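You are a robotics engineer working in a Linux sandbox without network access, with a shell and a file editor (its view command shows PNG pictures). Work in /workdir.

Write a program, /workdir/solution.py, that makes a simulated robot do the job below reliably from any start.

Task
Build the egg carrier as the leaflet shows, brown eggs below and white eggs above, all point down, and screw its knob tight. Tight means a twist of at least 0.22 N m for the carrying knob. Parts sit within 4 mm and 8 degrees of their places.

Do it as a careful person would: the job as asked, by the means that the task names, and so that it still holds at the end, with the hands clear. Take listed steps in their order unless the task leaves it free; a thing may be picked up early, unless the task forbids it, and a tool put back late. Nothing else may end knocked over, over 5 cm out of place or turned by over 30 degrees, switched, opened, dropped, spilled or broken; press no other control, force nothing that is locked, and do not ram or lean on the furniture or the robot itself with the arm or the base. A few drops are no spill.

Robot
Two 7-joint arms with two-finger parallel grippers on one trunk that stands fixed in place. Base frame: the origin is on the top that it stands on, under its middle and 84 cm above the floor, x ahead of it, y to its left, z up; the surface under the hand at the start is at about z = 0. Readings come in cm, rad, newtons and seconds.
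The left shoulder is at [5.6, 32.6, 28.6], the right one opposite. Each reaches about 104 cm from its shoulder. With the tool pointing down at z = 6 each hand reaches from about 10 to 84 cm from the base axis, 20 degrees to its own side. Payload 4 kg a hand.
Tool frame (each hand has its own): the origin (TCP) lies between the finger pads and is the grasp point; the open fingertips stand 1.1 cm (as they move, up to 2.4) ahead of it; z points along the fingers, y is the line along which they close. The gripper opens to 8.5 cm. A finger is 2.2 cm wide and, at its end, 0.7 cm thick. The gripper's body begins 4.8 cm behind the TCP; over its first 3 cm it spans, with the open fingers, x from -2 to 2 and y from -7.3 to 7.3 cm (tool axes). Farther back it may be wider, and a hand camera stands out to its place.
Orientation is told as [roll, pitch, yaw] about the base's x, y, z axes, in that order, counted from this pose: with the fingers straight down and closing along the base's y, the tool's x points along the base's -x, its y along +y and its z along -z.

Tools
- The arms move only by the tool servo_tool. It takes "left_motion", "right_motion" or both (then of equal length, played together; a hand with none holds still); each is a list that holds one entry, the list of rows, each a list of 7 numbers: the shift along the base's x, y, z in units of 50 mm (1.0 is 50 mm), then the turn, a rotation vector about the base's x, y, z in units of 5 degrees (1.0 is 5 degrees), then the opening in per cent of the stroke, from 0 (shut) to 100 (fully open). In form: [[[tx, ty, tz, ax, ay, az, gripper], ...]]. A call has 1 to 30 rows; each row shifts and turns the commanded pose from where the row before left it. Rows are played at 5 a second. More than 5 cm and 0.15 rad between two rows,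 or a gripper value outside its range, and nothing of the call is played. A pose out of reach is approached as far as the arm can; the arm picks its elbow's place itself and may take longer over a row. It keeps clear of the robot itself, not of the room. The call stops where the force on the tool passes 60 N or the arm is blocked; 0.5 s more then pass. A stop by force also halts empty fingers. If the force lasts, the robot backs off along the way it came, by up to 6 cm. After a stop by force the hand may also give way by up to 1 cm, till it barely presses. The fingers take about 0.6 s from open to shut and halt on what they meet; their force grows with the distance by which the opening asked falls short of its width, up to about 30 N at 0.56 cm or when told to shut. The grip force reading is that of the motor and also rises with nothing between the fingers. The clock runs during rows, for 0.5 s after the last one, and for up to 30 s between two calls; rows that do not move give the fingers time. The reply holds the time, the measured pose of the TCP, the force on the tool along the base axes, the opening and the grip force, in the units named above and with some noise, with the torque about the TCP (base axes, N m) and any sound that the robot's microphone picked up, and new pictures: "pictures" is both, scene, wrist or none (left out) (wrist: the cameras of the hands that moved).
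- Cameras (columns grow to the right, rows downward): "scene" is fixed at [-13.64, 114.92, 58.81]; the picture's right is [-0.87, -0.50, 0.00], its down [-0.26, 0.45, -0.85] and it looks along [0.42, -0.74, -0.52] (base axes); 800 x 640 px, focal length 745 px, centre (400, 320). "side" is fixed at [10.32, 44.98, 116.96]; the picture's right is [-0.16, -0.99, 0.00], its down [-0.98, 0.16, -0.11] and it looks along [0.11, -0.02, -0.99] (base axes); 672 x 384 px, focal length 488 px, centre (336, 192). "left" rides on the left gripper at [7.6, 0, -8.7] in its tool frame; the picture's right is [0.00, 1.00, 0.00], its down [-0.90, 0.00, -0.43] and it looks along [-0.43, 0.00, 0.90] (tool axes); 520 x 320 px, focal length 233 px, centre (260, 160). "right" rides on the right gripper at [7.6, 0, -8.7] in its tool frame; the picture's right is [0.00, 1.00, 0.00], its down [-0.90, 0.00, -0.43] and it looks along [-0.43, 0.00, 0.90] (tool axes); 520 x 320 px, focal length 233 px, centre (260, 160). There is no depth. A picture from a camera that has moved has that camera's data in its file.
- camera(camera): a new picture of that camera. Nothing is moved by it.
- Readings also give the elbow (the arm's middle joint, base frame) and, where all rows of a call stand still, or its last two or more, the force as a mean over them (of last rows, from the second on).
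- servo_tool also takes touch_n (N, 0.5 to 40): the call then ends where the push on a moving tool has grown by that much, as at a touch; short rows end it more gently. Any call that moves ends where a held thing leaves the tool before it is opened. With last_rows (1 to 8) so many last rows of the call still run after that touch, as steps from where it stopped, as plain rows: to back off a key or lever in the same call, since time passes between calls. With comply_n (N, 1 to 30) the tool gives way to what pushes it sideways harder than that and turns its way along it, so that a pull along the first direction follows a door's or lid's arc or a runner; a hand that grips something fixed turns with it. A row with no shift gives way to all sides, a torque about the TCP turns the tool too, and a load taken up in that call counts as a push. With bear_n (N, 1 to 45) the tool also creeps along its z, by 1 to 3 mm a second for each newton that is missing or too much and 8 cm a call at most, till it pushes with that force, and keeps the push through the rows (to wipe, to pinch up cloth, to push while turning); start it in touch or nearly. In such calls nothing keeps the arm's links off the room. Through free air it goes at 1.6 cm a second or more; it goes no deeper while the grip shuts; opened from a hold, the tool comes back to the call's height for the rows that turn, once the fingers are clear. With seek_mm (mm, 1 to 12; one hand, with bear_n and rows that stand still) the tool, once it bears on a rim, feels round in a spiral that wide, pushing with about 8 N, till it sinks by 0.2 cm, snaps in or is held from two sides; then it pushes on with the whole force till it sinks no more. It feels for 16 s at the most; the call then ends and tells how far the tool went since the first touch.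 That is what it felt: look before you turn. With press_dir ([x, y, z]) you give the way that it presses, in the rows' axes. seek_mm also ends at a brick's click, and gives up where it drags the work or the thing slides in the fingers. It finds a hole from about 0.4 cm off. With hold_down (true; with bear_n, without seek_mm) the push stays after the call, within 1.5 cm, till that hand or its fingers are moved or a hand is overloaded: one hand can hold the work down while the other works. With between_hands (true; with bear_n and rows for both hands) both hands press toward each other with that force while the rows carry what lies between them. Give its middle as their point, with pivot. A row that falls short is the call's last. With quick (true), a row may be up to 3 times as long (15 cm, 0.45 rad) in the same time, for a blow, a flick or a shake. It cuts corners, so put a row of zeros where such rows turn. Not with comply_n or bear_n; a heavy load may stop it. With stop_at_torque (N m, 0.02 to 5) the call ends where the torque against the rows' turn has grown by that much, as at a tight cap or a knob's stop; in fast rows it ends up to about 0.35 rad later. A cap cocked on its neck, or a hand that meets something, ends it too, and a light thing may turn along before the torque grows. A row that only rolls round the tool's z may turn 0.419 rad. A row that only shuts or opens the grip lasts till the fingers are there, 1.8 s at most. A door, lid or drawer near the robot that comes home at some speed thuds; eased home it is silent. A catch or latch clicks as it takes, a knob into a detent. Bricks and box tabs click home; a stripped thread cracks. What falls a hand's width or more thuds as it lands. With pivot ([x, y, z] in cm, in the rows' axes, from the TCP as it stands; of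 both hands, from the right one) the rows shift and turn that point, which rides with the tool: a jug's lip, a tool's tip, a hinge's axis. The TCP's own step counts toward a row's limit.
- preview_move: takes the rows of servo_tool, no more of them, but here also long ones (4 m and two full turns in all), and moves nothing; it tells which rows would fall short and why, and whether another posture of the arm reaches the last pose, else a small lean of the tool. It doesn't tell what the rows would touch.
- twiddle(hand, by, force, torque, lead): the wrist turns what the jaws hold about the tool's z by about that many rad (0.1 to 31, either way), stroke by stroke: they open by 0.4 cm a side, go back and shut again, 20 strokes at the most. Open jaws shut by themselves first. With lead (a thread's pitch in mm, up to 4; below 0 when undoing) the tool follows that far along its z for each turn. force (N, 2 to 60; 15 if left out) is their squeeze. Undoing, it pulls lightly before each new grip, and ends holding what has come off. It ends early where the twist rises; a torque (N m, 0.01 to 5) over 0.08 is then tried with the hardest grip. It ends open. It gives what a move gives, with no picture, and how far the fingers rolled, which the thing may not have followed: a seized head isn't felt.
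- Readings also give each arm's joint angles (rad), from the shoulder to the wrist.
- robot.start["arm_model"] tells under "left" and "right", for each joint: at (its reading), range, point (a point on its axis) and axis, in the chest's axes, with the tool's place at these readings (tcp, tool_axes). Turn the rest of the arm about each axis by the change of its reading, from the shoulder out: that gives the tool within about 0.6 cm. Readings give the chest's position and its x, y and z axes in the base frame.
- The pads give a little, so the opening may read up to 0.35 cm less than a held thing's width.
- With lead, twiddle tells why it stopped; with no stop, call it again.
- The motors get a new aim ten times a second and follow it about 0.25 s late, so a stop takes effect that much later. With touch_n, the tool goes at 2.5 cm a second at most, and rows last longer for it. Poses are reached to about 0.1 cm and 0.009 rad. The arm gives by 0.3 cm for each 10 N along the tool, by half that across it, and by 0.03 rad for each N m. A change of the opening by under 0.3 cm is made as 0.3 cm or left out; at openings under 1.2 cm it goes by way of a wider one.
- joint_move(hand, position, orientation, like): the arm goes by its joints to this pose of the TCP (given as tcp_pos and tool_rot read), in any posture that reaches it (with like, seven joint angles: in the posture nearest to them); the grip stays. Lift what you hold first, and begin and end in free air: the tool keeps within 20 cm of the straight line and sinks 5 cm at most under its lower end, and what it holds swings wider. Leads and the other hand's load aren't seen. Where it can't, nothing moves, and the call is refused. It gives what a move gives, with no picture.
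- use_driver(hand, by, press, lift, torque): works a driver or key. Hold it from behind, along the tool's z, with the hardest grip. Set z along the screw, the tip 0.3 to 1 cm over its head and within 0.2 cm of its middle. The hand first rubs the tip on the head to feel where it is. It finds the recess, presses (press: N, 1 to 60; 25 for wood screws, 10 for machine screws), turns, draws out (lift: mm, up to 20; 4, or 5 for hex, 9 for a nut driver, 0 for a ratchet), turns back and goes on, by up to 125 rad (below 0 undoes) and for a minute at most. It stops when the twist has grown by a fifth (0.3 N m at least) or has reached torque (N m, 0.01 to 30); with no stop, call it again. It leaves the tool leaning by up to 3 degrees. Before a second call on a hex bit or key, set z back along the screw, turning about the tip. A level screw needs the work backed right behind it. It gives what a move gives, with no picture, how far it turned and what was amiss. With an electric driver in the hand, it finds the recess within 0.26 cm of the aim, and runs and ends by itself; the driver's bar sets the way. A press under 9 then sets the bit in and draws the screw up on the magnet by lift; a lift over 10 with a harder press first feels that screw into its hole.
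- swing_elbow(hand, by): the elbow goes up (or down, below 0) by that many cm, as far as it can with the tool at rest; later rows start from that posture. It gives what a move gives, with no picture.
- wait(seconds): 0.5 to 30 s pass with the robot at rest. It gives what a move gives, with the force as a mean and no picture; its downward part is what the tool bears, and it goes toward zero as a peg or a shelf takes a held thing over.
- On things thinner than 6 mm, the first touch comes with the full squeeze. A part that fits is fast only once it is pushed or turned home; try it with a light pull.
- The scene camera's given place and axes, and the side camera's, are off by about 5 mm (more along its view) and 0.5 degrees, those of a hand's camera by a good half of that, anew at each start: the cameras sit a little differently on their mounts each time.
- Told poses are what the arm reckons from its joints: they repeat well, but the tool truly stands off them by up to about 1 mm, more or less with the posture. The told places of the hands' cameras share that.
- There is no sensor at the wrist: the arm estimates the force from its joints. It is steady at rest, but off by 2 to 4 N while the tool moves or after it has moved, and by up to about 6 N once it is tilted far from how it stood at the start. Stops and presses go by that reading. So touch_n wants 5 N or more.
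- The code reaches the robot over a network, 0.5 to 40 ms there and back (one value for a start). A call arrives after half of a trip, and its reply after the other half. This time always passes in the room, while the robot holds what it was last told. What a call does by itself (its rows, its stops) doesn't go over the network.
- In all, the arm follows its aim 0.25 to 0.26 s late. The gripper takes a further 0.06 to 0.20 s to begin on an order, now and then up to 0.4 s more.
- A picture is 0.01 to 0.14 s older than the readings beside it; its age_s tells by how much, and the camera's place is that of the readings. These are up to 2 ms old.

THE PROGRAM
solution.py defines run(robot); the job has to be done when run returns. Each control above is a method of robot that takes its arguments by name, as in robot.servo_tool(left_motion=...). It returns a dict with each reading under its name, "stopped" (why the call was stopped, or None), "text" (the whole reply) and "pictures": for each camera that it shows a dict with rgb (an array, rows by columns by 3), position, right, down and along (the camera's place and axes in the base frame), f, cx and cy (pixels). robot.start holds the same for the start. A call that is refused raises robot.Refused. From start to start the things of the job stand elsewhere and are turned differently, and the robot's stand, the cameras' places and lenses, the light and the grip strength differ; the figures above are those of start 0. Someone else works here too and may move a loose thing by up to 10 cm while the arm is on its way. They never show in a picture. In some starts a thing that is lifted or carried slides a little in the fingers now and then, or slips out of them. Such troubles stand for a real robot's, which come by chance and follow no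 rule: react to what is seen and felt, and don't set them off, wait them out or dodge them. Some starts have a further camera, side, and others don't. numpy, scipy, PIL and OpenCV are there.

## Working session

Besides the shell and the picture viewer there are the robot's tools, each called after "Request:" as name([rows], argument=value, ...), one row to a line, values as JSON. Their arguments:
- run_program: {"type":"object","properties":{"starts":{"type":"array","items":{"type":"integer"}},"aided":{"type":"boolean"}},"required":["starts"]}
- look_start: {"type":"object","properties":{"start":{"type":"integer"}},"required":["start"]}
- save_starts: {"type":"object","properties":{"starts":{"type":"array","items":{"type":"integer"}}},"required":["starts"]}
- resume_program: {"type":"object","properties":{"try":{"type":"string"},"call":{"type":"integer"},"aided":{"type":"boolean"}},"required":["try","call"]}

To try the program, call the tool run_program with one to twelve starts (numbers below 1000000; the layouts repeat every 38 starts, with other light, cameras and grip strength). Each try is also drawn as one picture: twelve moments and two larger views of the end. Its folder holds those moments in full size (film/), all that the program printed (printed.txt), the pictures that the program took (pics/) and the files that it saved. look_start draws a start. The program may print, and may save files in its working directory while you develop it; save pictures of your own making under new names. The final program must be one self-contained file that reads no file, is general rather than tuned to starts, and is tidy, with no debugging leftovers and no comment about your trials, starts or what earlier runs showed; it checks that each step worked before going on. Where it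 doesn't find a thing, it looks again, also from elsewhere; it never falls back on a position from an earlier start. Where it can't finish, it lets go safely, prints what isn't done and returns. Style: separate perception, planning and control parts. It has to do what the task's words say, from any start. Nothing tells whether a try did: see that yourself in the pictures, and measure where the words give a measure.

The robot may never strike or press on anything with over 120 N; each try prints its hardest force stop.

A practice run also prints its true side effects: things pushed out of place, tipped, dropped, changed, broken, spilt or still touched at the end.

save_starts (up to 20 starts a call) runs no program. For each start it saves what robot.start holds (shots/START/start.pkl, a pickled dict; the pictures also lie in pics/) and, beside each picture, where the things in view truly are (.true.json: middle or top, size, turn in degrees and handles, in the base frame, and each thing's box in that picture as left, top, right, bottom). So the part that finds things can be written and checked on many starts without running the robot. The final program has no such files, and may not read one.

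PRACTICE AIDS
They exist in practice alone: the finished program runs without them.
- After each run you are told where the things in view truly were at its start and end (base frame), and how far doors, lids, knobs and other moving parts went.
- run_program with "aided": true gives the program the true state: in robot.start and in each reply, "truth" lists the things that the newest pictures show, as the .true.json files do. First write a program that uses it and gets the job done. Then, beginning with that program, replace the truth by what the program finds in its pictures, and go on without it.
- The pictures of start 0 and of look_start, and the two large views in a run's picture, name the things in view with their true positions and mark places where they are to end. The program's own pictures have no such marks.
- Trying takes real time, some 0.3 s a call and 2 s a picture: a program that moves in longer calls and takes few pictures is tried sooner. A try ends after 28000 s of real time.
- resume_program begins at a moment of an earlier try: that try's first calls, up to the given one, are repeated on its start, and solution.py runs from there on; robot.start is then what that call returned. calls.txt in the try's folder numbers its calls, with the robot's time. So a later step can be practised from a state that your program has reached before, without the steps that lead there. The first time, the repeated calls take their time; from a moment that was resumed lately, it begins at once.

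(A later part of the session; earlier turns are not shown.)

Request:
run_program(starts=[329,333,306,330,340,325,327,331,336,339,341,324], aided=true)

```text
start 329: the program ran to its end; ended at 136 s after 62 calls; force stops 0; side effects: none; picture: runs/027_start329/film.png
truly, at the start (base frame, cm): short spacer middle [38.4, 35.8, 2.4], turned -17.0 degrees; egg plate middle [38.5, 16.5, 2.5], turned -90.0 degrees; brown egg middle [24.0, 76.8, 4.6], turned -90.0 degrees; brown egg middle [24.0, 70.8, 4.6], turned -90.0 degrees; brown egg middle [24.0, 64.8, 4.6], turned -90.0 degrees; brown egg middle [30.0, 76.8, 4.6], turned -90.0 degrees; brown egg middle [30.0, 70.8, 4.6], turned -90.0 degrees; brown egg middle [21.5, 31.3, 4.2], turned 7.0 degrees; long spacer middle [15.8, 41.6, 1.0], turned 90.0 degrees; egg plate middle [20.7, -5.6, 2.5], turned 133.0 degrees; white egg middle [36.0, 76.8, 4.6], turned -90.0 degrees; white egg middle [36.0, 70.8, 4.6], turned -90.0 degrees; white egg middle [36.0, 64.8, 4.6], turned -90.0 degrees; white egg middle [42.0, 76.8, 4.6], turned -90.0 degrees; white egg middle [42.0, 70.8, 4.6], turned -90.0 degrees; white egg middle [42.0, 64.8, 4.6], turned -90.0 degrees
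truly, at the end (base frame, cm): short spacer middle [38.4, 35.8, 2.4], turned -17.0 degrees; egg plate middle [38.5, 16.5, 2.5], turned -90.0 degrees; brown egg middle [24.0, 76.8, 4.6], turned -90.0 degrees; brown egg middle [24.0, 70.8, 4.6], turned -90.0 degrees; brown egg middle [24.0, 64.8, 4.6], turned -90.0 degrees; brown egg middle [30.0, 76.8, 4.6], turned -90.0 degrees; brown egg middle [30.0, 70.8, 4.6], turned -90.0 degrees; brown egg middle [21.5, 31.3, 4.2], turned 7.0 degrees; long spacer middle [15.8, 41.6, 1.0], turned 90.0 degrees; egg plate middle [20.7, -5.6, 2.5], turned 133.0 degrees; white egg middle [36.0, 76.8, 4.6], turned -90.0 degrees; white egg middle [36.0, 70.8, 4.6], turned -90.0 degrees; white egg middle [36.0, 64.8, 4.6], turned -90.0 degrees; white egg middle [42.0, 76.8, 4.6], turned -90.0 degrees; white egg middle [42.0, 70.8, 4.6], turned -90.0 degrees; white egg middle [42.0, 64.8, 4.6], turned -90.0 degrees
Traceback (most recent call last):
  File "solution.py", line 2555, in run
    job.build()
    ~~~~~~~~~^^
  File "solution.py", line 2394, in build
    self.scout.survey()  # DEV
    ~~~~~~~~~~~~~~~~~^^
  File "solution.py", line 2025, in survey
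    for part in world.parts(): log('   ', tell(part), support(part, rig.views, world.room(part)))  # DEV
                                                      ~~~~~~~^^^^^^^^^^^^^^^^^^^^^^^^^^^^^^^^^^^
  File "solution.py", line 941, in support
    return all_round(sum(tally(view, part.kind, view.trace(part, room)) for view in views))
  File "solution.py", line 937, in all_round
    return np.exp(np.log((tallies[0] + 0.4) / (tallies[1] + 1.5)).mean(-1))
                          ~~~~~~~^^^
TypeError: 'int' object is not subscriptable
Not finished: 'int' object is not subscriptable.  Still to be put in: short spacer, plate, brown egg, brown egg, brown egg, brown egg, brown egg, brown egg, long spacer, plate, white egg, white egg, white egg, white egg, white egg, white egg, long spacer, lid, knob.

start 333: the program ran to its end; ended at 160 s after 73 calls; force stops 0; side effects: none; picture: runs/027_start333/film.png
truly, at the start (base frame, cm): short spacer middle [46.5, 16.0, 2.4], turned -120.0 degrees; egg plate middle [20.7, 2.3, 2.5], turned 109.0 degrees; brown egg middle [12.6, 28.8, 2.1], turned 76.0 degrees; brown egg middle [24.0, 50.8, 4.6], turned -90.0 degrees; brown egg middle [24.0, 44.8, 4.6], turned -90.0 degrees; brown egg middle [30.0, 56.8, 4.6], turned -90.0 degrees; brown egg middle [30.0, 50.8, 4.6], turned -90.0 degrees; brown egg middle [29.3, 17.8, 4.2], turned 79.0 degrees; long spacer middle [38.4, -2.2, 3.5], turned 52.0 degrees; egg plate middle [24.9, -22.3, 2.5], turned -27.0 degrees; white egg middle [36.0, 56.8, 4.6], turned -90.0 degrees; white egg middle [57.1, 54.3, 2.3], turned 170.0 degrees; white egg middle [36.0, 44.8, 4.6], turned -90.0 degrees; white egg middle [42.0, 56.8, 4.6], turned -90.0 degrees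; white egg middle [42.0, 50.8, 4.6], turned -90.0 degrees; white egg middle [42.0, 44.8, 4.6], turned -90.0 degrees
truly, at the end (base frame, cm): short spacer middle [46.5, 16.0, 2.4], turned -120.0 degrees; egg plate middle [20.7, 2.3, 2.5], turned 109.0 degrees; brown egg middle [12.6, 28.8, 2.1], turned 76.0 degrees; brown egg middle [24.0, 50.8, 4.6], turned -90.0 degrees; brown egg middle [24.0, 44.8, 4.6], turned -90.0 degrees; brown egg middle [30.0, 56.8, 4.6], turned -90.0 degrees; brown egg middle [30.0, 50.8, 4.6], turned -90.0 degrees; brown egg middle [29.3, 17.8, 4.2], turned 79.0 degrees; long spacer middle [38.4, -2.2, 3.5], turned 52.0 degrees; egg plate middle [24.9, -22.3, 2.5], turned -27.0 degrees; white egg middle [36.0, 56.8, 4.6], turned -90.0 degrees; white egg middle [57.1, 54.3, 2.3], turned 170.0 degrees; white egg middle [36.0, 44.8, 4.6], turned -90.0 degrees; white egg middle [42.0, 56.8, 4.6], turned -90.0 degrees; white egg middle [42.0, 50.8, 4.6], turned -90.0 degrees; white egg middle [42.0, 44.8, 4.6], turned -90.0 degrees
Traceback (most recent call last):
  File "solution.py", line 2555, in run
    job.build()
    ~~~~~~~~~^^
  File "solution.py", line 2394, in build
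    self.scout.survey()  # DEV
    ~~~~~~~~~~~~~~~~~^^
  File "solution.py", line 2025, in survey
    for part in world.parts(): log('   ', tell(part), support(part, rig.views, world.room(part)))  # DEV
                                                      ~~~~~~~^^^^^^^^^^^^^^^^^^^^^^^^^^^^^^^^^^^
  File "solution.py", line 941, in support
    return all_round(sum(tally(view, part.kind, view.trace(part, room)) for view in views))
  File "solution.py", line 937, in all_round
    return np.exp(np.log((tallies[0] + 0.4) / (tallies[1] + 1.5)).mean(-1))
                          ~~~~~~~^^^
TypeError: 'int' object is not subscriptable
Not finished: 'int' object is not subscriptable.  Still to be put in: short spacer, plate, brown egg, brown egg, brown egg, brown egg, brown egg, brown egg, long spacer, plate, white egg, white egg, white egg, white egg, white egg, white egg, long spacer, lid, knob.

start 306: the program ran to its end; ended at 255 s after 122 calls; force stops 0; side effects: none; picture: runs/027_start306/film.png
truly, at the start (base frame, cm): short spacer middle [41.4, -11.1, 2.4], turned -47.0 degrees; egg plate middle [27.5, -3.6, 2.5], turned -145.0 degrees; brown egg middle [24.0, 46.8, 4.6], turned -90.0 degrees; brown egg middle [24.0, 40.8, 4.6], turned -90.0 degrees; brown egg middle [24.0, 34.8, 4.6], turned -90.0 degrees; brown egg middle [30.0, 46.8, 4.6], turned -90.0 degrees; brown egg middle [30.0, 40.8, 4.6], turned -90.0 degrees; brown egg middle [30.0, 34.8, 4.6], turned -90.0 degrees; long spacer middle [38.0, -21.8, 3.5], turned -103.0 degrees; egg plate middle [28.3, -37.5, 2.4], turned 98.0 degrees; white egg middle [36.0, 46.8, 4.6], turned -90.0 degrees; white egg middle [36.0, 40.8, 4.6], turned -90.0 degrees; white egg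 middle [36.0, 34.8, 4.6], turned -90.0 degrees; white egg middle [42.0, 46.8, 4.6], turned -90.0 degrees; white egg middle [59.3, 43.0, 2.3], turned 127.0 degrees; white egg middle [42.0, 34.8, 4.6], turned -90.0 degrees
truly, at the end (base frame, cm): short spacer middle [41.4, -11.1, 2.4], turned -47.0 degrees; egg plate middle [27.5, -3.6, 2.5], turned -145.0 degrees; brown egg middle [24.0, 46.8, 4.6], turned -90.0 degrees; brown egg middle [24.0, 40.8, 4.6], turned -90.0 degrees; brown egg middle [24.0, 34.8, 4.6], turned -90.0 degrees; brown egg middle [30.0, 46.8, 4.6], turned -90.0 degrees; brown egg middle [30.0, 40.8, 4.6], turned -90.0 degrees; brown egg middle [30.0, 34.8, 4.6], turned -90.0 degrees; long spacer middle [38.0, -21.8, 3.5], turned -103.0 degrees; egg plate middle [28.3, -37.5, 2.4], turned 98.0 degrees; white egg middle [36.0, 46.8, 4.6], turned -90.0 degrees; white egg middle [36.0, 40.8, 4.6], turned -90.0 degrees; white egg middle [36.0, 34.8, 4.6], turned -90.0 degrees; white egg middle [42.0, 46.8, 4.6], turned -90.0 degrees; white egg middle [59.3, 43.0, 2.3], turned 127.0 degrees; white egg middle [42.0, 34.8, 4.6], turned -90.0 degrees
Traceback (most recent call last):
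  File "solution.py", line 2555, in run
    job.build()
    ~~~~~~~~~^^
  File "solution.py", line 2394, in build
    self.scout.survey()  # DEV
    ~~~~~~~~~~~~~~~~~^^
  File "solution.py", line 2025, in survey
    for part in world.parts(): log('   ', tell(part), support(part, rig.views, world.room(part)))  # DEV
                                                      ~~~~~~~^^^^^^^^^^^^^^^^^^^^^^^^^^^^^^^^^^^
  File "solution.py", line 941, in support
    return all_round(sum(tally(view, part.kind, view.trace(part, room)) for view in views))
  File "solution.py", line 937, in all_round
    return np.exp(np.log((tallies[0] + 0.4) / (tallies[1] + 1.5)).mean(-1))
                          ~~~~~~~^^^
TypeError: 'int' object is not subscriptable
Not finished: 'int' object is not subscriptable.  Still to be put in: short spacer, plate, brown egg, brown egg, brown egg, brown egg, brown egg, brown egg, long spacer, plate, white egg, white egg, white egg, white egg, white egg, white egg, long spacer, lid, knob.

start 330: the program ran to its end; ended at 151 s after 68 calls; force stops 0; side effects: none; picture: runs/027_start330/film.png
truly, at the start (base frame, cm): short spacer middle [40.1, 44.2, 2.4], turned -15.0 degrees; egg plate middle [38.5, 26.5, 2.5], turned -90.0 degrees; brown egg middle [24.0, 86.8, 4.6], turned -90.0 degrees; brown egg middle [24.0, 80.8, 4.6], turned -90.0 degrees; brown egg middle [24.0, 74.8, 4.6], turned -90.0 degrees; brown egg middle [30.0, 86.8, 4.6], turned -90.0 degrees; brown egg middle [26.2, 49.4, 4.2], turned 29.0 degrees; brown egg middle [30.0, 74.8, 4.6], turned -90.0 degrees; long spacer middle [31.0, 40.9, 3.5], turned -110.0 degrees; egg plate middle [17.7, 11.9, 2.5], turned -178.0 degrees; white egg middle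 [36.0, 86.8, 4.6], turned -90.0 degrees; white egg middle [36.0, 80.8, 4.6], turned -90.0 degrees; white egg middle [35.9, 49.5, 4.2], turned 159.0 degrees; white egg middle [42.0, 86.8, 4.6], turned -90.0 degrees; white egg middle [42.0, 80.8, 4.6], turned -90.0 degrees; white egg middle [42.0, 74.8, 4.6], turned -90.0 degrees
truly, at the end (base frame, cm): short spacer middle [40.1, 44.2, 2.4], turned -15.0 degrees; egg plate middle [38.5, 26.5, 2.5], turned -90.0 degrees; brown egg middle [24.0, 86.8, 4.6], turned -90.0 degrees; brown egg middle [24.0, 80.8, 4.6], turned -90.0 degrees; brown egg middle [24.0, 74.8, 4.6], turned -90.0 degrees; brown egg middle [30.0, 86.8, 4.6], turned -90.0 degrees; brown egg middle [26.2, 49.4, 4.2], turned 29.0 degrees; brown egg middle [30.0, 74.8, 4.6], turned -90.0 degrees; long spacer middle [31.0, 40.9, 3.5], turned -110.0 degrees; egg plate middle [17.7, 11.9, 2.5], turned -178.0 degrees; white egg middle [36.0, 86.8, 4.6], turned -90.0 degrees; white egg middle [36.0, 80.8, 4.6], turned -90.0 degrees; white egg middle [35.9, 49.5, 4.2], turned 159.0 degrees; white egg middle [42.0, 86.8, 4.6], turned -90.0 degrees; white egg middle [42.0, 80.8, 4.6], turned -90.0 degrees; white egg middle [42.0, 74.8, 4.6], turned -90.0 degrees
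Traceback (most recent call last):
  File "solution.py", line 2555, in run
    job.build()
    ~~~~~~~~~^^
  File "solution.py", line 2394, in build
    self.scout.survey()  # DEV
    ~~~~~~~~~~~~~~~~~^^
  File "solution.py", line 2025, in survey
    for part in world.parts(): log('   ', tell(part), support(part, rig.views, world.room(part)))  # DEV
                                                      ~~~~~~~^^^^^^^^^^^^^^^^^^^^^^^^^^^^^^^^^^^
  File "solution.py", line 941, in support
    return all_round(sum(tally(view, part.kind, view.trace(part, room)) for view in views))
  File "solution.py", line 937, in all_round
    return np.exp(np.log((tallies[0] + 0.4) / (tallies[1] + 1.5)).mean(-1))
                          ~~~~~~~^^^
TypeError: 'int' object is not subscriptable
Not finished: 'int' object is not subscriptable.  Still to be put in: short spacer, plate, brown egg, brown egg, brown egg, brown egg, brown egg, brown egg, long spacer, plate, white egg, white egg, white egg, white egg, white egg, white egg, long spacer, lid, knob.

start 340: the program ran to its end; ended at 137 s after 66 calls; force stops 0; side effects: none; picture: runs/027_start340/film.png
truly, at the start (base frame, cm): short spacer middle [47.8, 18.9, 2.4], turned 127.0 degrees; egg plate middle [39.4, 0.5, 2.5], turned 93.0 degrees; brown egg middle [24.0, 66.8, 4.6], turned -90.0 degrees; brown egg middle [24.0, 60.8, 4.6], turned -90.0 degrees; brown egg middle [24.0, 54.8, 4.6], turned -90.0 degrees; brown egg middle [30.0, 66.8, 4.6], turned -90.0 degrees; brown egg middle [30.0, 60.8, 4.6], turned -90.0 degrees; brown egg middle [30.0, 54.8, 4.6], turned -90.0 degrees; long spacer middle [21.6, 23.5, 3.5], turned 71.0 degrees; egg plate middle [18.6, -10.8, 2.5], turned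 -146.0 degrees; white egg middle [36.0, 66.8, 4.6], turned -90.0 degrees; white egg middle [52.8, 54.2, 2.1], turned 119.0 degrees; white egg middle [37.3, 39.7, 4.2], turned -156.0 degrees; white egg middle [42.0, 66.8, 4.6], turned -90.0 degrees; white egg middle [44.9, 43.8, 4.2], turned -140.0 degrees; white egg middle [37.2, 47.6, 4.2], turned 178.0 degrees
truly, at the end (base frame, cm): short spacer middle [47.8, 18.9, 2.4], turned 127.0 degrees; egg plate middle [39.4, 0.5, 2.5], turned 93.0 degrees; brown egg middle [24.0, 66.8, 4.6], turned -90.0 degrees; brown egg middle [24.0, 60.8, 4.6], turned -90.0 degrees; brown egg middle [24.0, 54.8, 4.6], turned -90.0 degrees; brown egg middle [30.0, 66.8, 4.6], turned -90.0 degrees; brown egg middle [30.0, 60.8, 4.6], turned -90.0 degrees; brown egg middle [30.0, 54.8, 4.6], turned -90.0 degrees; long spacer middle [21.6, 23.5, 3.5], turned 71.0 degrees; egg plate middle [18.6, -10.8, 2.5], turned -146.0 degrees; white egg middle [36.0, 66.8, 4.6], turned -90.0 degrees; white egg middle [52.8, 54.2, 2.1], turned 119.0 degrees; white egg middle [37.3, 39.7, 4.2], turned -156.0 degrees; white egg middle [42.0, 66.8, 4.6], turned -90.0 degrees; white egg middle [44.9, 43.8, 4.2], turned -140.0 degrees; white egg middle [37.2, 47.6, 4.2], turned 178.0 degrees
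Traceback (most recent call last):
  File "solution.py", line 2555, in run
    job.build()
    ~~~~~~~~~^^
  File "solution.py", line 2394, in build
    self.scout.survey()  # DEV
    ~~~~~~~~~~~~~~~~~^^
  File "solution.py", line 2025, in survey
    for part in world.parts(): log('   ', tell(part), support(part, rig.views, world.room(part)))  # DEV
                                                      ~~~~~~~^^^^^^^^^^^^^^^^^^^^^^^^^^^^^^^^^^^
  File "solution.py", line 941, in support
    return all_round(sum(tally(view, part.kind, view.trace(part, room)) for view in views))
  File "solution.py", line 937, in all_round
    return np.exp(np.log((tallies[0] + 0.4) / (tallies[1] + 1.5)).mean(-1))
                          ~~~~~~~^^^
TypeError: 'int' object is not subscriptable
Not finished: 'int' object is not subscriptable.  Still to be put in: short spacer, plate, brown egg, brown egg, brown egg, brown egg, brown egg, brown egg, long spacer, plate, white egg, white egg, white egg, white egg, white egg, white egg, long spacer, lid, knob.

start 325: the program ran to its end; ended at 150 s after 67 calls; force stops 0; side effects: none; picture: runs/027_start325/film.png
truly, at the start (base frame, cm): short spacer middle [22.7, 49.7, 2.4], turned -84.0 degrees; egg plate middle [38.5, 36.5, 2.5], turned -90.0 degrees; brown egg middle [24.0, 96.8, 4.6], turned -90.0 degrees; brown egg middle [24.0, 90.8, 4.6], turned -90.0 degrees; brown egg middle [21.1, 61.0, 4.2], turned -150.0 degrees; brown egg middle [30.0, 96.8, 4.6], turned -90.0 degrees; brown egg middle [30.0, 90.8, 4.6], turned -90.0 degrees; brown egg middle [30.0, 84.8, 4.6], turned -90.0 degrees; long spacer middle [32.5, 47.3, 3.5], turned -51.0 degrees; egg plate middle [24.5, 16.1, 2.5], turned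 0.0 degrees; white egg middle [36.0, 96.8, 4.6], turned -90.0 degrees; white egg middle [36.0, 90.8, 4.6], turned -90.0 degrees; white egg middle [36.0, 84.8, 4.6], turned -90.0 degrees; white egg middle [42.0, 96.8, 4.6], turned -90.0 degrees; white egg middle [42.0, 90.8, 4.6], turned -90.0 degrees; white egg middle [32.4, 59.3, 4.2], turned 111.0 degrees
truly, at the end (base frame, cm): short spacer middle [22.7, 49.7, 2.4], turned -84.0 degrees; egg plate middle [38.5, 36.5, 2.5], turned -90.0 degrees; brown egg middle [24.0, 96.8, 4.6], turned -90.0 degrees; brown egg middle [24.0, 90.8, 4.6], turned -90.0 degrees; brown egg middle [21.1, 61.0, 4.2], turned -150.0 degrees; brown egg middle [30.0, 96.8, 4.6], turned -90.0 degrees; brown egg middle [30.0, 90.8, 4.6], turned -90.0 degrees; brown egg middle [30.0, 84.8, 4.6], turned -90.0 degrees; long spacer middle [32.5, 47.3, 3.5], turned -51.0 degrees; egg plate middle [24.5, 16.1, 2.5], turned 0.0 degrees; white egg middle [36.0, 96.8, 4.6], turned -90.0 degrees; white egg middle [36.0, 90.8, 4.6], turned -90.0 degrees; white egg middle [36.0, 84.8, 4.6], turned -90.0 degrees; white egg middle [42.0, 96.8, 4.6], turned -90.0 degrees; white egg middle [42.0, 90.8, 4.6], turned -90.0 degrees; white egg middle [32.4, 59.3, 4.2], turned 111.0 degrees
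Traceback (most recent call last):
  File "solution.py", line 2555, in run
    job.build()
    ~~~~~~~~~^^
  File "solution.py", line 2394, in build
    self.scout.survey()  # DEV
    ~~~~~~~~~~~~~~~~~^^
  File "solution.py", line 2025, in survey
    for part in world.parts(): log('   ', tell(part), support(part, rig.views, world.room(part)))  # DEV
                                                      ~~~~~~~^^^^^^^^^^^^^^^^^^^^^^^^^^^^^^^^^^^
  File "solution.py", line 941, in support
    return all_round(sum(tally(view, part.kind, view.trace(part, room)) for view in views))
  File "solution.py", line 937, in all_round
    return np.exp(np.log((tallies[0] + 0.4) / (tallies[1] + 1.5)).mean(-1))
                          ~~~~~~~^^^
TypeError: 'int' object is not subscriptable
Not finished: 'int' object is not subscriptable.  Still to be put in: short spacer, plate, brown egg, brown egg, brown egg, brown egg, brown egg, brown egg, long spacer, plate, white egg, white egg, white egg, white egg, white egg, white egg, long spacer, lid, knob.

start 327: the program ran to its end; ended at 143 s after 66 calls; force stops 0; side effects: none; picture: runs/027_start327/film.png
truly, at the start (base frame, cm): short spacer middle [39.4, 32.3, 2.4], turned 93.0 degrees; egg plate middle [38.5, 16.5, 2.5], turned -90.0 degrees; brown egg middle [24.0, 76.8, 4.6], turned -90.0 degrees; brown egg middle [33.0, 39.9, 4.2], turned 154.0 degrees; brown egg middle [24.0, 64.8, 4.6], turned -90.0 degrees; brown egg middle [30.0, 76.8, 4.6], turned -90.0 degrees; brown egg middle [30.0, 70.8, 4.6], turned -90.0 degrees; brown egg middle [30.0, 64.8, 4.6], turned -90.0 degrees; long spacer middle [36.4, 26.8, 3.5], turned 164.0 degrees; egg plate middle [23.6, -6.3, 2.5], turned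 -38.0 degrees; white egg middle [9.5, 53.8, 2.2], turned 19.0 degrees; white egg middle [36.0, 70.8, 4.6], turned -90.0 degrees; white egg middle [36.0, 64.8, 4.6], turned -90.0 degrees; white egg middle [42.0, 76.8, 4.6], turned -90.0 degrees; white egg middle [42.0, 70.8, 4.6], turned -90.0 degrees; white egg middle [42.0, 64.8, 4.6], turned -90.0 degrees
truly, at the end (base frame, cm): short spacer middle [39.4, 32.3, 2.4], turned 93.0 degrees; egg plate middle [38.5, 16.5, 2.5], turned -90.0 degrees; brown egg middle [24.0, 76.8, 4.6], turned -90.0 degrees; brown egg middle [33.0, 39.9, 4.2], turned 154.0 degrees; brown egg middle [24.0, 64.8, 4.6], turned -90.0 degrees; brown egg middle [30.0, 76.8, 4.6], turned -90.0 degrees; brown egg middle [30.0, 70.8, 4.6], turned -90.0 degrees; brown egg middle [30.0, 64.8, 4.6], turned -90.0 degrees; long spacer middle [36.4, 26.8, 3.5], turned 164.0 degrees; egg plate middle [23.6, -6.3, 2.5], turned -38.0 degrees; white egg middle [9.5, 53.8, 2.2], turned 19.0 degrees; white egg middle [36.0, 70.8, 4.6], turned -90.0 degrees; white egg middle [36.0, 64.8, 4.6], turned -90.0 degrees; white egg middle [42.0, 76.8, 4.6], turned -90.0 degrees; white egg middle [42.0, 70.8, 4.6], turned -90.0 degrees; white egg middle [42.0, 64.8, 4.6], turned -90.0 degrees
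Traceback (most recent call last):
  File "solution.py", line 2555, in run
    job.build()
    ~~~~~~~~~^^
  File "solution.py", line 2394, in build
    self.scout.survey()  # DEV
    ~~~~~~~~~~~~~~~~~^^
  File "solution.py", line 2025, in survey
    for part in world.parts(): log('   ', tell(part), support(part, rig.views, world.room(part)))  # DEV
                                                      ~~~~~~~^^^^^^^^^^^^^^^^^^^^^^^^^^^^^^^^^^^
  File "solution.py", line 941, in support
    return all_round(sum(tally(view, part.kind, view.trace(part, room)) for view in views))
  File "solution.py", line 937, in all_round
    return np.exp(np.log((tallies[0] + 0.4) / (tallies[1] + 1.5)).mean(-1))
                          ~~~~~~~^^^
TypeError: 'int' object is not subscriptable
Not finished: 'int' object is not subscriptable.  Still to be put in: short spacer, plate, brown egg, brown egg, brown egg, brown egg, brown egg, brown egg, long spacer, plate, white egg, white egg, white egg, white egg, white egg, white egg, long spacer, lid, knob.

start 331: the program ran to its end; ended at 147 s after 65 calls; force stops 0; side effects: none; picture: runs/027_start331/film.png
truly, at the start (base frame, cm): short spacer middle [45.8, 43.6, 2.4], turned -7.0 degrees; egg plate middle [22.8, 32.1, 2.5], turned 38.0 degrees; brown egg middle [24.0, 76.8, 4.6], turned -90.0 degrees; brown egg middle [24.0, 70.8, 4.6], turned -90.0 degrees; brown egg middle [12.6, 69.8, 2.2], turned 94.0 degrees; brown egg middle [30.0, 76.8, 4.6], turned -90.0 degrees; brown egg middle [7.2, 80.6, 2.3], turned -140.0 degrees; brown egg middle [11.7, 57.5, 2.1], turned 44.0 degrees; long spacer middle [39.6, 11.3, 3.5], turned 2.0 degrees; egg plate middle [22.0, 0.1, 2.5], turned -19.0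 degrees; white egg middle [36.0, 76.8, 4.6], turned -90.0 degrees; white egg middle [36.0, 70.8, 4.6], turned -90.0 degrees; white egg middle [36.0, 64.8, 4.6], turned -90.0 degrees; white egg middle [42.0, 76.8, 4.6], turned -90.0 degrees; white egg middle [42.0, 70.8, 4.6], turned -90.0 degrees; white egg middle [42.0, 64.8, 4.6], turned -90.0 degrees
truly, at the end (base frame, cm): short spacer middle [45.8, 43.6, 2.4], turned -7.0 degrees; egg plate middle [22.8, 32.1, 2.5], turned 38.0 degrees; brown egg middle [24.0, 76.8, 4.6], turned -90.0 degrees; brown egg middle [24.0, 70.8, 4.6], turned -90.0 degrees; brown egg middle [12.6, 69.8, 2.2], turned 94.0 degrees; brown egg middle [30.0, 76.8, 4.6], turned -90.0 degrees; brown egg middle [7.2, 80.6, 2.3], turned -140.0 degrees; brown egg middle [11.7, 57.5, 2.1], turned 44.0 degrees; long spacer middle [39.6, 11.3, 3.5], turned 2.0 degrees; egg plate middle [22.0, 0.1, 2.5], turned -19.0 degrees; white egg middle [36.0, 76.8, 4.6], turned -90.0 degrees; white egg middle [36.0, 70.8, 4.6], turned -90.0 degrees; white egg middle [36.0, 64.8, 4.6], turned -90.0 degrees; white egg middle [42.0, 76.8, 4.6], turned -90.0 degrees; white egg middle [42.0, 70.8, 4.6], turned -90.0 degrees; white egg middle [42.0, 64.8, 4.6], turned -90.0 degrees
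Traceback (most recent call last):
  File "solution.py", line 2555, in run
    job.build()
    ~~~~~~~~~^^
  File "solution.py", line 2394, in build
    self.scout.survey()  # DEV
    ~~~~~~~~~~~~~~~~~^^
  File "solution.py", line 2025, in survey
    for part in world.parts(): log('   ', tell(part), support(part, rig.views, world.room(part)))  # DEV
                                                      ~~~~~~~^^^^^^^^^^^^^^^^^^^^^^^^^^^^^^^^^^^
  File "solution.py", line 941, in support
    return all_round(sum(tally(view, part.kind, view.trace(part, room)) for view in views))
  File "solution.py", line 937, in all_round
    return np.exp(np.log((tallies[0] + 0.4) / (tallies[1] + 1.5)).mean(-1))
                          ~~~~~~~^^^
TypeError: 'int' object is not subscriptable
Not finished: 'int' object is not subscriptable.  Still to be put in: short spacer, plate, brown egg, brown egg, brown egg, brown egg, brown egg, brown egg, long spacer, plate, white egg, white egg, white egg, white egg, white egg, white egg, long spacer, lid, knob.

start 336: the program ran to its end; ended at 117 s after 53 calls; force stops 0; side effects: none; picture: runs/027_start336/film.png
truly, at the start (base frame, cm): short spacer middle [45.3, 19.2, 2.4], turned 88.0 degrees; egg plate middle [26.3, 12.7, 2.5], turned 5.0 degrees; brown egg middle [24.0, 66.8, 4.6], turned -90.0 degrees; brown egg middle [25.4, 29.1, 4.2], turned -43.0 degrees; brown egg middle [24.0, 54.8, 4.6], turned -90.0 degrees; brown egg middle [30.0, 66.8, 4.6], turned -90.0 degrees; brown egg middle [30.0, 60.8, 4.6], turned -90.0 degrees; brown egg middle [30.0, 54.8, 4.6], turned -90.0 degrees; long spacer middle [14.7, 26.1, 1.0], turned -80.0 degrees; egg plate middle [25.6, -17.7, 2.4], turned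 10.0 degrees; white egg middle [36.0, 66.8, 4.6], turned -90.0 degrees; white egg middle [36.0, 60.8, 4.6], turned -90.0 degrees; white egg middle [36.0, 54.8, 4.6], turned -90.0 degrees; white egg middle [42.0, 66.8, 4.6], turned -90.0 degrees; white egg middle [40.7, 28.8, 4.2], turned 114.0 degrees; white egg middle [42.0, 54.8, 4.6], turned -90.0 degrees
truly, at the end (base frame, cm): short spacer middle [45.3, 19.2, 2.4], turned 88.0 degrees; egg plate middle [26.3, 12.7, 2.5], turned 5.0 degrees; brown egg middle [24.0, 66.8, 4.6], turned -90.0 degrees; brown egg middle [25.4, 29.1, 4.2], turned -43.0 degrees; brown egg middle [24.0, 54.8, 4.6], turned -90.0 degrees; brown egg middle [30.0, 66.8, 4.6], turned -90.0 degrees; brown egg middle [30.0, 60.8, 4.6], turned -90.0 degrees; brown egg middle [30.0, 54.8, 4.6], turned -90.0 degrees; long spacer middle [14.7, 26.1, 1.0], turned -80.0 degrees; egg plate middle [25.6, -17.7, 2.4], turned 10.0 degrees; white egg middle [36.0, 66.8, 4.6], turned -90.0 degrees; white egg middle [36.0, 60.8, 4.6], turned -90.0 degrees; white egg middle [36.0, 54.8, 4.6], turned -90.0 degrees; white egg middle [42.0, 66.8, 4.6], turned -90.0 degrees; white egg middle [40.7, 28.8, 4.2], turned 114.0 degrees; white egg middle [42.0, 54.8, 4.6], turned -90.0 degrees
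Traceback (most recent call last):
  File "solution.py", line 2555, in run
    job.build()
    ~~~~~~~~~^^
  File "solution.py", line 2394, in build
    self.scout.survey()  # DEV
    ~~~~~~~~~~~~~~~~~^^
  File "solution.py", line 2025, in survey
    for part in world.parts(): log('   ', tell(part), support(part, rig.views, world.room(part)))  # DEV
                                                      ~~~~~~~^^^^^^^^^^^^^^^^^^^^^^^^^^^^^^^^^^^
  File "solution.py", line 941, in support
    return all_round(sum(tally(view, part.kind, view.trace(part, room)) for view in views))
  File "solution.py", line 937, in all_round
    return np.exp(np.log((tallies[0] + 0.4) / (tallies[1] + 1.5)).mean(-1))
                          ~~~~~~~^^^
TypeError: 'int' object is not subscriptable
Not finished: 'int' object is not subscriptable.  Still to be put in: short spacer, plate, brown egg, brown egg, brown egg, brown egg, brown egg, brown egg, long spacer, plate, white egg, white egg, white egg, white egg, white egg, white egg, long spacer, lid, knob.

start 339: the program ran to its end; ended at 109 s after 48 calls; force stops 0; side effects: none; picture: runs/027_start339/film.png
truly, at the start (base frame, cm): short spacer middle [30.7, 18.1, 2.4], turned 41.0 degrees; egg plate middle [38.5, -3.5, 2.5], turned -90.0 degrees; brown egg middle [24.0, 56.8, 4.6], turned -90.0 degrees; brown egg middle [24.0, 50.8, 4.6], turned -90.0 degrees; brown egg middle [24.0, 44.8, 4.6], turned -90.0 degrees; brown egg middle [30.0, 56.8, 4.6], turned -90.0 degrees; brown egg middle [30.0, 50.8, 4.6], turned -90.0 degrees; brown egg middle [30.0, 44.8, 4.6], turned -90.0 degrees; long spacer middle [46.7, 18.1, 3.5], turned 19.0 degrees; egg plate middle [18.5, 1.9, 2.5], turned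 84.0 degrees; white egg middle [36.0, 56.8, 4.6], turned -90.0 degrees; white egg middle [36.0, 50.8, 4.6], turned -90.0 degrees; white egg middle [37.4, 14.6, 4.2], turned 141.0 degrees; white egg middle [42.0, 56.8, 4.6], turned -90.0 degrees; white egg middle [42.0, 50.8, 4.6], turned -90.0 degrees; white egg middle [52.6, 51.5, 2.1], turned -69.0 degrees
truly, at the end (base frame, cm): short spacer middle [30.7, 18.1, 2.4], turned 41.0 degrees; egg plate middle [38.5, -3.5, 2.5], turned -90.0 degrees; brown egg middle [24.0, 56.8, 4.6], turned -90.0 degrees; brown egg middle [24.0, 50.8, 4.6], turned -90.0 degrees; brown egg middle [24.0, 44.8, 4.6], turned -90.0 degrees; brown egg middle [30.0, 56.8, 4.6], turned -90.0 degrees; brown egg middle [30.0, 50.8, 4.6], turned -90.0 degrees; brown egg middle [30.0, 44.8, 4.6], turned -90.0 degrees; long spacer middle [46.7, 18.1, 3.5], turned 19.0 degrees; egg plate middle [18.5, 1.9, 2.5], turned 84.0 degrees; white egg middle [36.0, 56.8, 4.6], turned -90.0 degrees; white egg middle [36.0, 50.8, 4.6], turned -90.0 degrees; white egg middle [37.4, 14.6, 4.2], turned 141.0 degrees; white egg middle [42.0, 56.8, 4.6], turned -90.0 degrees; white egg middle [42.0, 50.8, 4.6], turned -90.0 degrees; white egg middle [52.6, 51.5, 2.1], turned -69.0 degrees
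Traceback (most recent call last):
  File "solution.py", line 2555, in run
    job.build()
    ~~~~~~~~~^^
  File "solution.py", line 2394, in build
    self.scout.survey()  # DEV
    ~~~~~~~~~~~~~~~~~^^
  File "solution.py", line 2025, in survey
    for part in world.parts(): log('   ', tell(part), support(part, rig.views, world.room(part)))  # DEV
                                                      ~~~~~~~^^^^^^^^^^^^^^^^^^^^^^^^^^^^^^^^^^^
  File "solution.py", line 941, in support
    return all_round(sum(tally(view, part.kind, view.trace(part, room)) for view in views))
  File "solution.py", line 937, in all_round
    return np.exp(np.log((tallies[0] + 0.4) / (tallies[1] + 1.5)).mean(-1))
                          ~~~~~~~^^^
TypeError: 'int' object is not subscriptable
Not finished: 'int' object is not subscriptable.  Still to be put in: short spacer, plate, brown egg, brown egg, brown egg, brown egg, brown egg, brown egg, long spacer, plate, white egg, white egg, white egg, white egg, white egg, white egg, long spacer, lid, knob.

start 341: the program ran to its end; ended at 132 s after 61 calls; force stops 0; side effects: none; picture: runs/027_start341/film.png
truly, at the start (base frame, cm): short spacer middle [27.9, 34.6, 2.4], turned -47.0 degrees; egg plate middle [38.5, 16.5, 2.5], turned -90.0 degrees; brown egg middle [24.0, 76.8, 4.6], turned -90.0 degrees; brown egg middle [24.0, 70.8, 4.6], turned -90.0 degrees; brown egg middle [24.0, 64.8, 4.6], turned -90.0 degrees; brown egg middle [30.0, 76.8, 4.6], turned -90.0 degrees; brown egg middle [9.0, 64.8, 2.3], turned -135.0 degrees; brown egg middle [30.0, 64.8, 4.6], turned -90.0 degrees; long spacer middle [23.6, 26.5, 3.5], turned 40.0 degrees; egg plate middle [29.3, -7.2, 2.5], turned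 -90.0 degrees; white egg middle [36.0, 76.8, 4.6], turned -90.0 degrees; white egg middle [36.0, 70.8, 4.6], turned -90.0 degrees; white egg middle [36.0, 64.8, 4.6], turned -90.0 degrees; white egg middle [42.0, 76.8, 4.6], turned -90.0 degrees; white egg middle [42.0, 70.8, 4.6], turned -90.0 degrees; white egg middle [42.0, 64.8, 4.6], turned -90.0 degrees
truly, at the end (base frame, cm): short spacer middle [27.9, 34.6, 2.4], turned -47.0 degrees; egg plate middle [38.5, 16.5, 2.5], turned -90.0 degrees; brown egg middle [24.0, 76.8, 4.6], turned -90.0 degrees; brown egg middle [24.0, 70.8, 4.6], turned -90.0 degrees; brown egg middle [24.0, 64.8, 4.6], turned -90.0 degrees; brown egg middle [30.0, 76.8, 4.6], turned -90.0 degrees; brown egg middle [9.0, 64.8, 2.3], turned -135.0 degrees; brown egg middle [30.0, 64.8, 4.6], turned -90.0 degrees; long spacer middle [23.6, 26.5, 3.5], turned 40.0 degrees; egg plate middle [29.3, -7.2, 2.5], turned -90.0 degrees; white egg middle [36.0, 76.8, 4.6], turned -90.0 degrees; white egg middle [36.0, 70.8, 4.6], turned -90.0 degrees; white egg middle [36.0, 64.8, 4.6], turned -90.0 degrees; white egg middle [42.0, 76.8, 4.6], turned -90.0 degrees; white egg middle [42.0, 70.8, 4.6], turned -90.0 degrees; white egg middle [42.0, 64.8, 4.6], turned -90.0 degrees
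Traceback (most recent call last):
  File "solution.py", line 2555, in run
    job.build()
    ~~~~~~~~~^^
  File "solution.py", line 2394, in build
    self.scout.survey()  # DEV
    ~~~~~~~~~~~~~~~~~^^
  File "solution.py", line 2025, in survey
    for part in world.parts(): log('   ', tell(part), support(part, rig.views, world.room(part)))  # DEV
                                                      ~~~~~~~^^^^^^^^^^^^^^^^^^^^^^^^^^^^^^^^^^^
  File "solution.py", line 941, in support
    return all_round(sum(tally(view, part.kind, view.trace(part, room)) for view in views))
  File "solution.py", line 937, in all_round
    return np.exp(np.log((tallies[0] + 0.4) / (tallies[1] + 1.5)).mean(-1))
                          ~~~~~~~^^^
TypeError: 'int' object is not subscriptable
Not finished: 'int' object is not subscriptable.  Still to be put in: short spacer, plate, brown egg, brown egg, brown egg, brown egg, brown egg, brown egg, long spacer, plate, white egg, white egg, white egg, white egg, white egg, white egg, long spacer, lid, knob.

start 324: the program ran to its end; ended at 135 s after 62 calls; force stops 0; side effects: none; picture: runs/027_start324/film.png
truly, at the start (base frame, cm): short spacer middle [33.6, 19.2, 2.4], turned -59.0 degrees; egg plate middle [22.4, 21.3, 2.5], turned -90.0 degrees; brown egg middle [8.5, 47.7, 2.1], turned -147.0 degrees; brown egg middle [24.0, 70.8, 4.6], turned -90.0 degrees; brown egg middle [24.0, 64.8, 4.6], turned -90.0 degrees; brown egg middle [30.0, 76.8, 4.6], turned -90.0 degrees; brown egg middle [30.0, 70.8, 4.6], turned -90.0 degrees; brown egg middle [30.0, 64.8, 4.6], turned -90.0 degrees; long spacer middle [44.3, 26.5, 3.5], turned -30.0 degrees; egg plate middle [21.3, 2.4, 2.5], turned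 -96.0 degrees; white egg middle [36.0, 76.8, 4.6], turned -90.0 degrees; white egg middle [55.0, 67.4, 2.3], turned -83.0 degrees; white egg middle [36.0, 64.8, 4.6], turned -90.0 degrees; white egg middle [42.0, 76.8, 4.6], turned -90.0 degrees; white egg middle [42.0, 70.8, 4.6], turned -90.0 degrees; white egg middle [42.0, 64.8, 4.6], turned -90.0 degrees
truly, at the end (base frame, cm): short spacer middle [33.6, 19.2, 2.4], turned -59.0 degrees; egg plate middle [22.4, 21.3, 2.5], turned -90.0 degrees; brown egg middle [8.5, 47.7, 2.1], turned -147.0 degrees; brown egg middle [24.0, 70.8, 4.6], turned -90.0 degrees; brown egg middle [24.0, 64.8, 4.6], turned -90.0 degrees; brown egg middle [30.0, 76.8, 4.6], turned -90.0 degrees; brown egg middle [30.0, 70.8, 4.6], turned -90.0 degrees; brown egg middle [30.0, 64.8, 4.6], turned -90.0 degrees; long spacer middle [44.3, 26.5, 3.5], turned -30.0 degrees; egg plate middle [21.3, 2.4, 2.5], turned -96.0 degrees; white egg middle [36.0, 76.8, 4.6], turned -90.0 degrees; white egg middle [55.0, 67.4, 2.3], turned -83.0 degrees; white egg middle [36.0, 64.8, 4.6], turned -90.0 degrees; white egg middle [42.0, 76.8, 4.6], turned -90.0 degrees; white egg middle [42.0, 70.8, 4.6], turned -90.0 degrees; white egg middle [42.0, 64.8, 4.6], turned -90.0 degrees
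Traceback (most recent call last):
  File "solution.py", line 2555, in run
    job.build()
    ~~~~~~~~~^^
  File "solution.py", line 2394, in build
    self.scout.survey()  # DEV
    ~~~~~~~~~~~~~~~~~^^
  File "solution.py", line 2025, in survey
    for part in world.parts(): log('   ', tell(part), support(part, rig.views, world.room(part)))  # DEV
                                                      ~~~~~~~^^^^^^^^^^^^^^^^^^^^^^^^^^^^^^^^^^^
  File "solution.py", line 941, in support
    return all_round(sum(tally(view, part.kind, view.trace(part, room)) for view in views))
  File "solution.py", line 937, in all_round
    return np.exp(np.log((tallies[0] + 0.4) / (tallies[1] + 1.5)).mean(-1))
                          ~~~~~~~^^^
TypeError: 'int' object is not subscriptable
Not finished: 'int' object is not subscriptable.  Still to be put in: short spacer, plate, brown egg, brown egg, brown egg, brown egg, brown egg, brown egg, long spacer, plate, white egg, white egg, white egg, white egg, white egg, white egg, long spacer, lid, knob.
```

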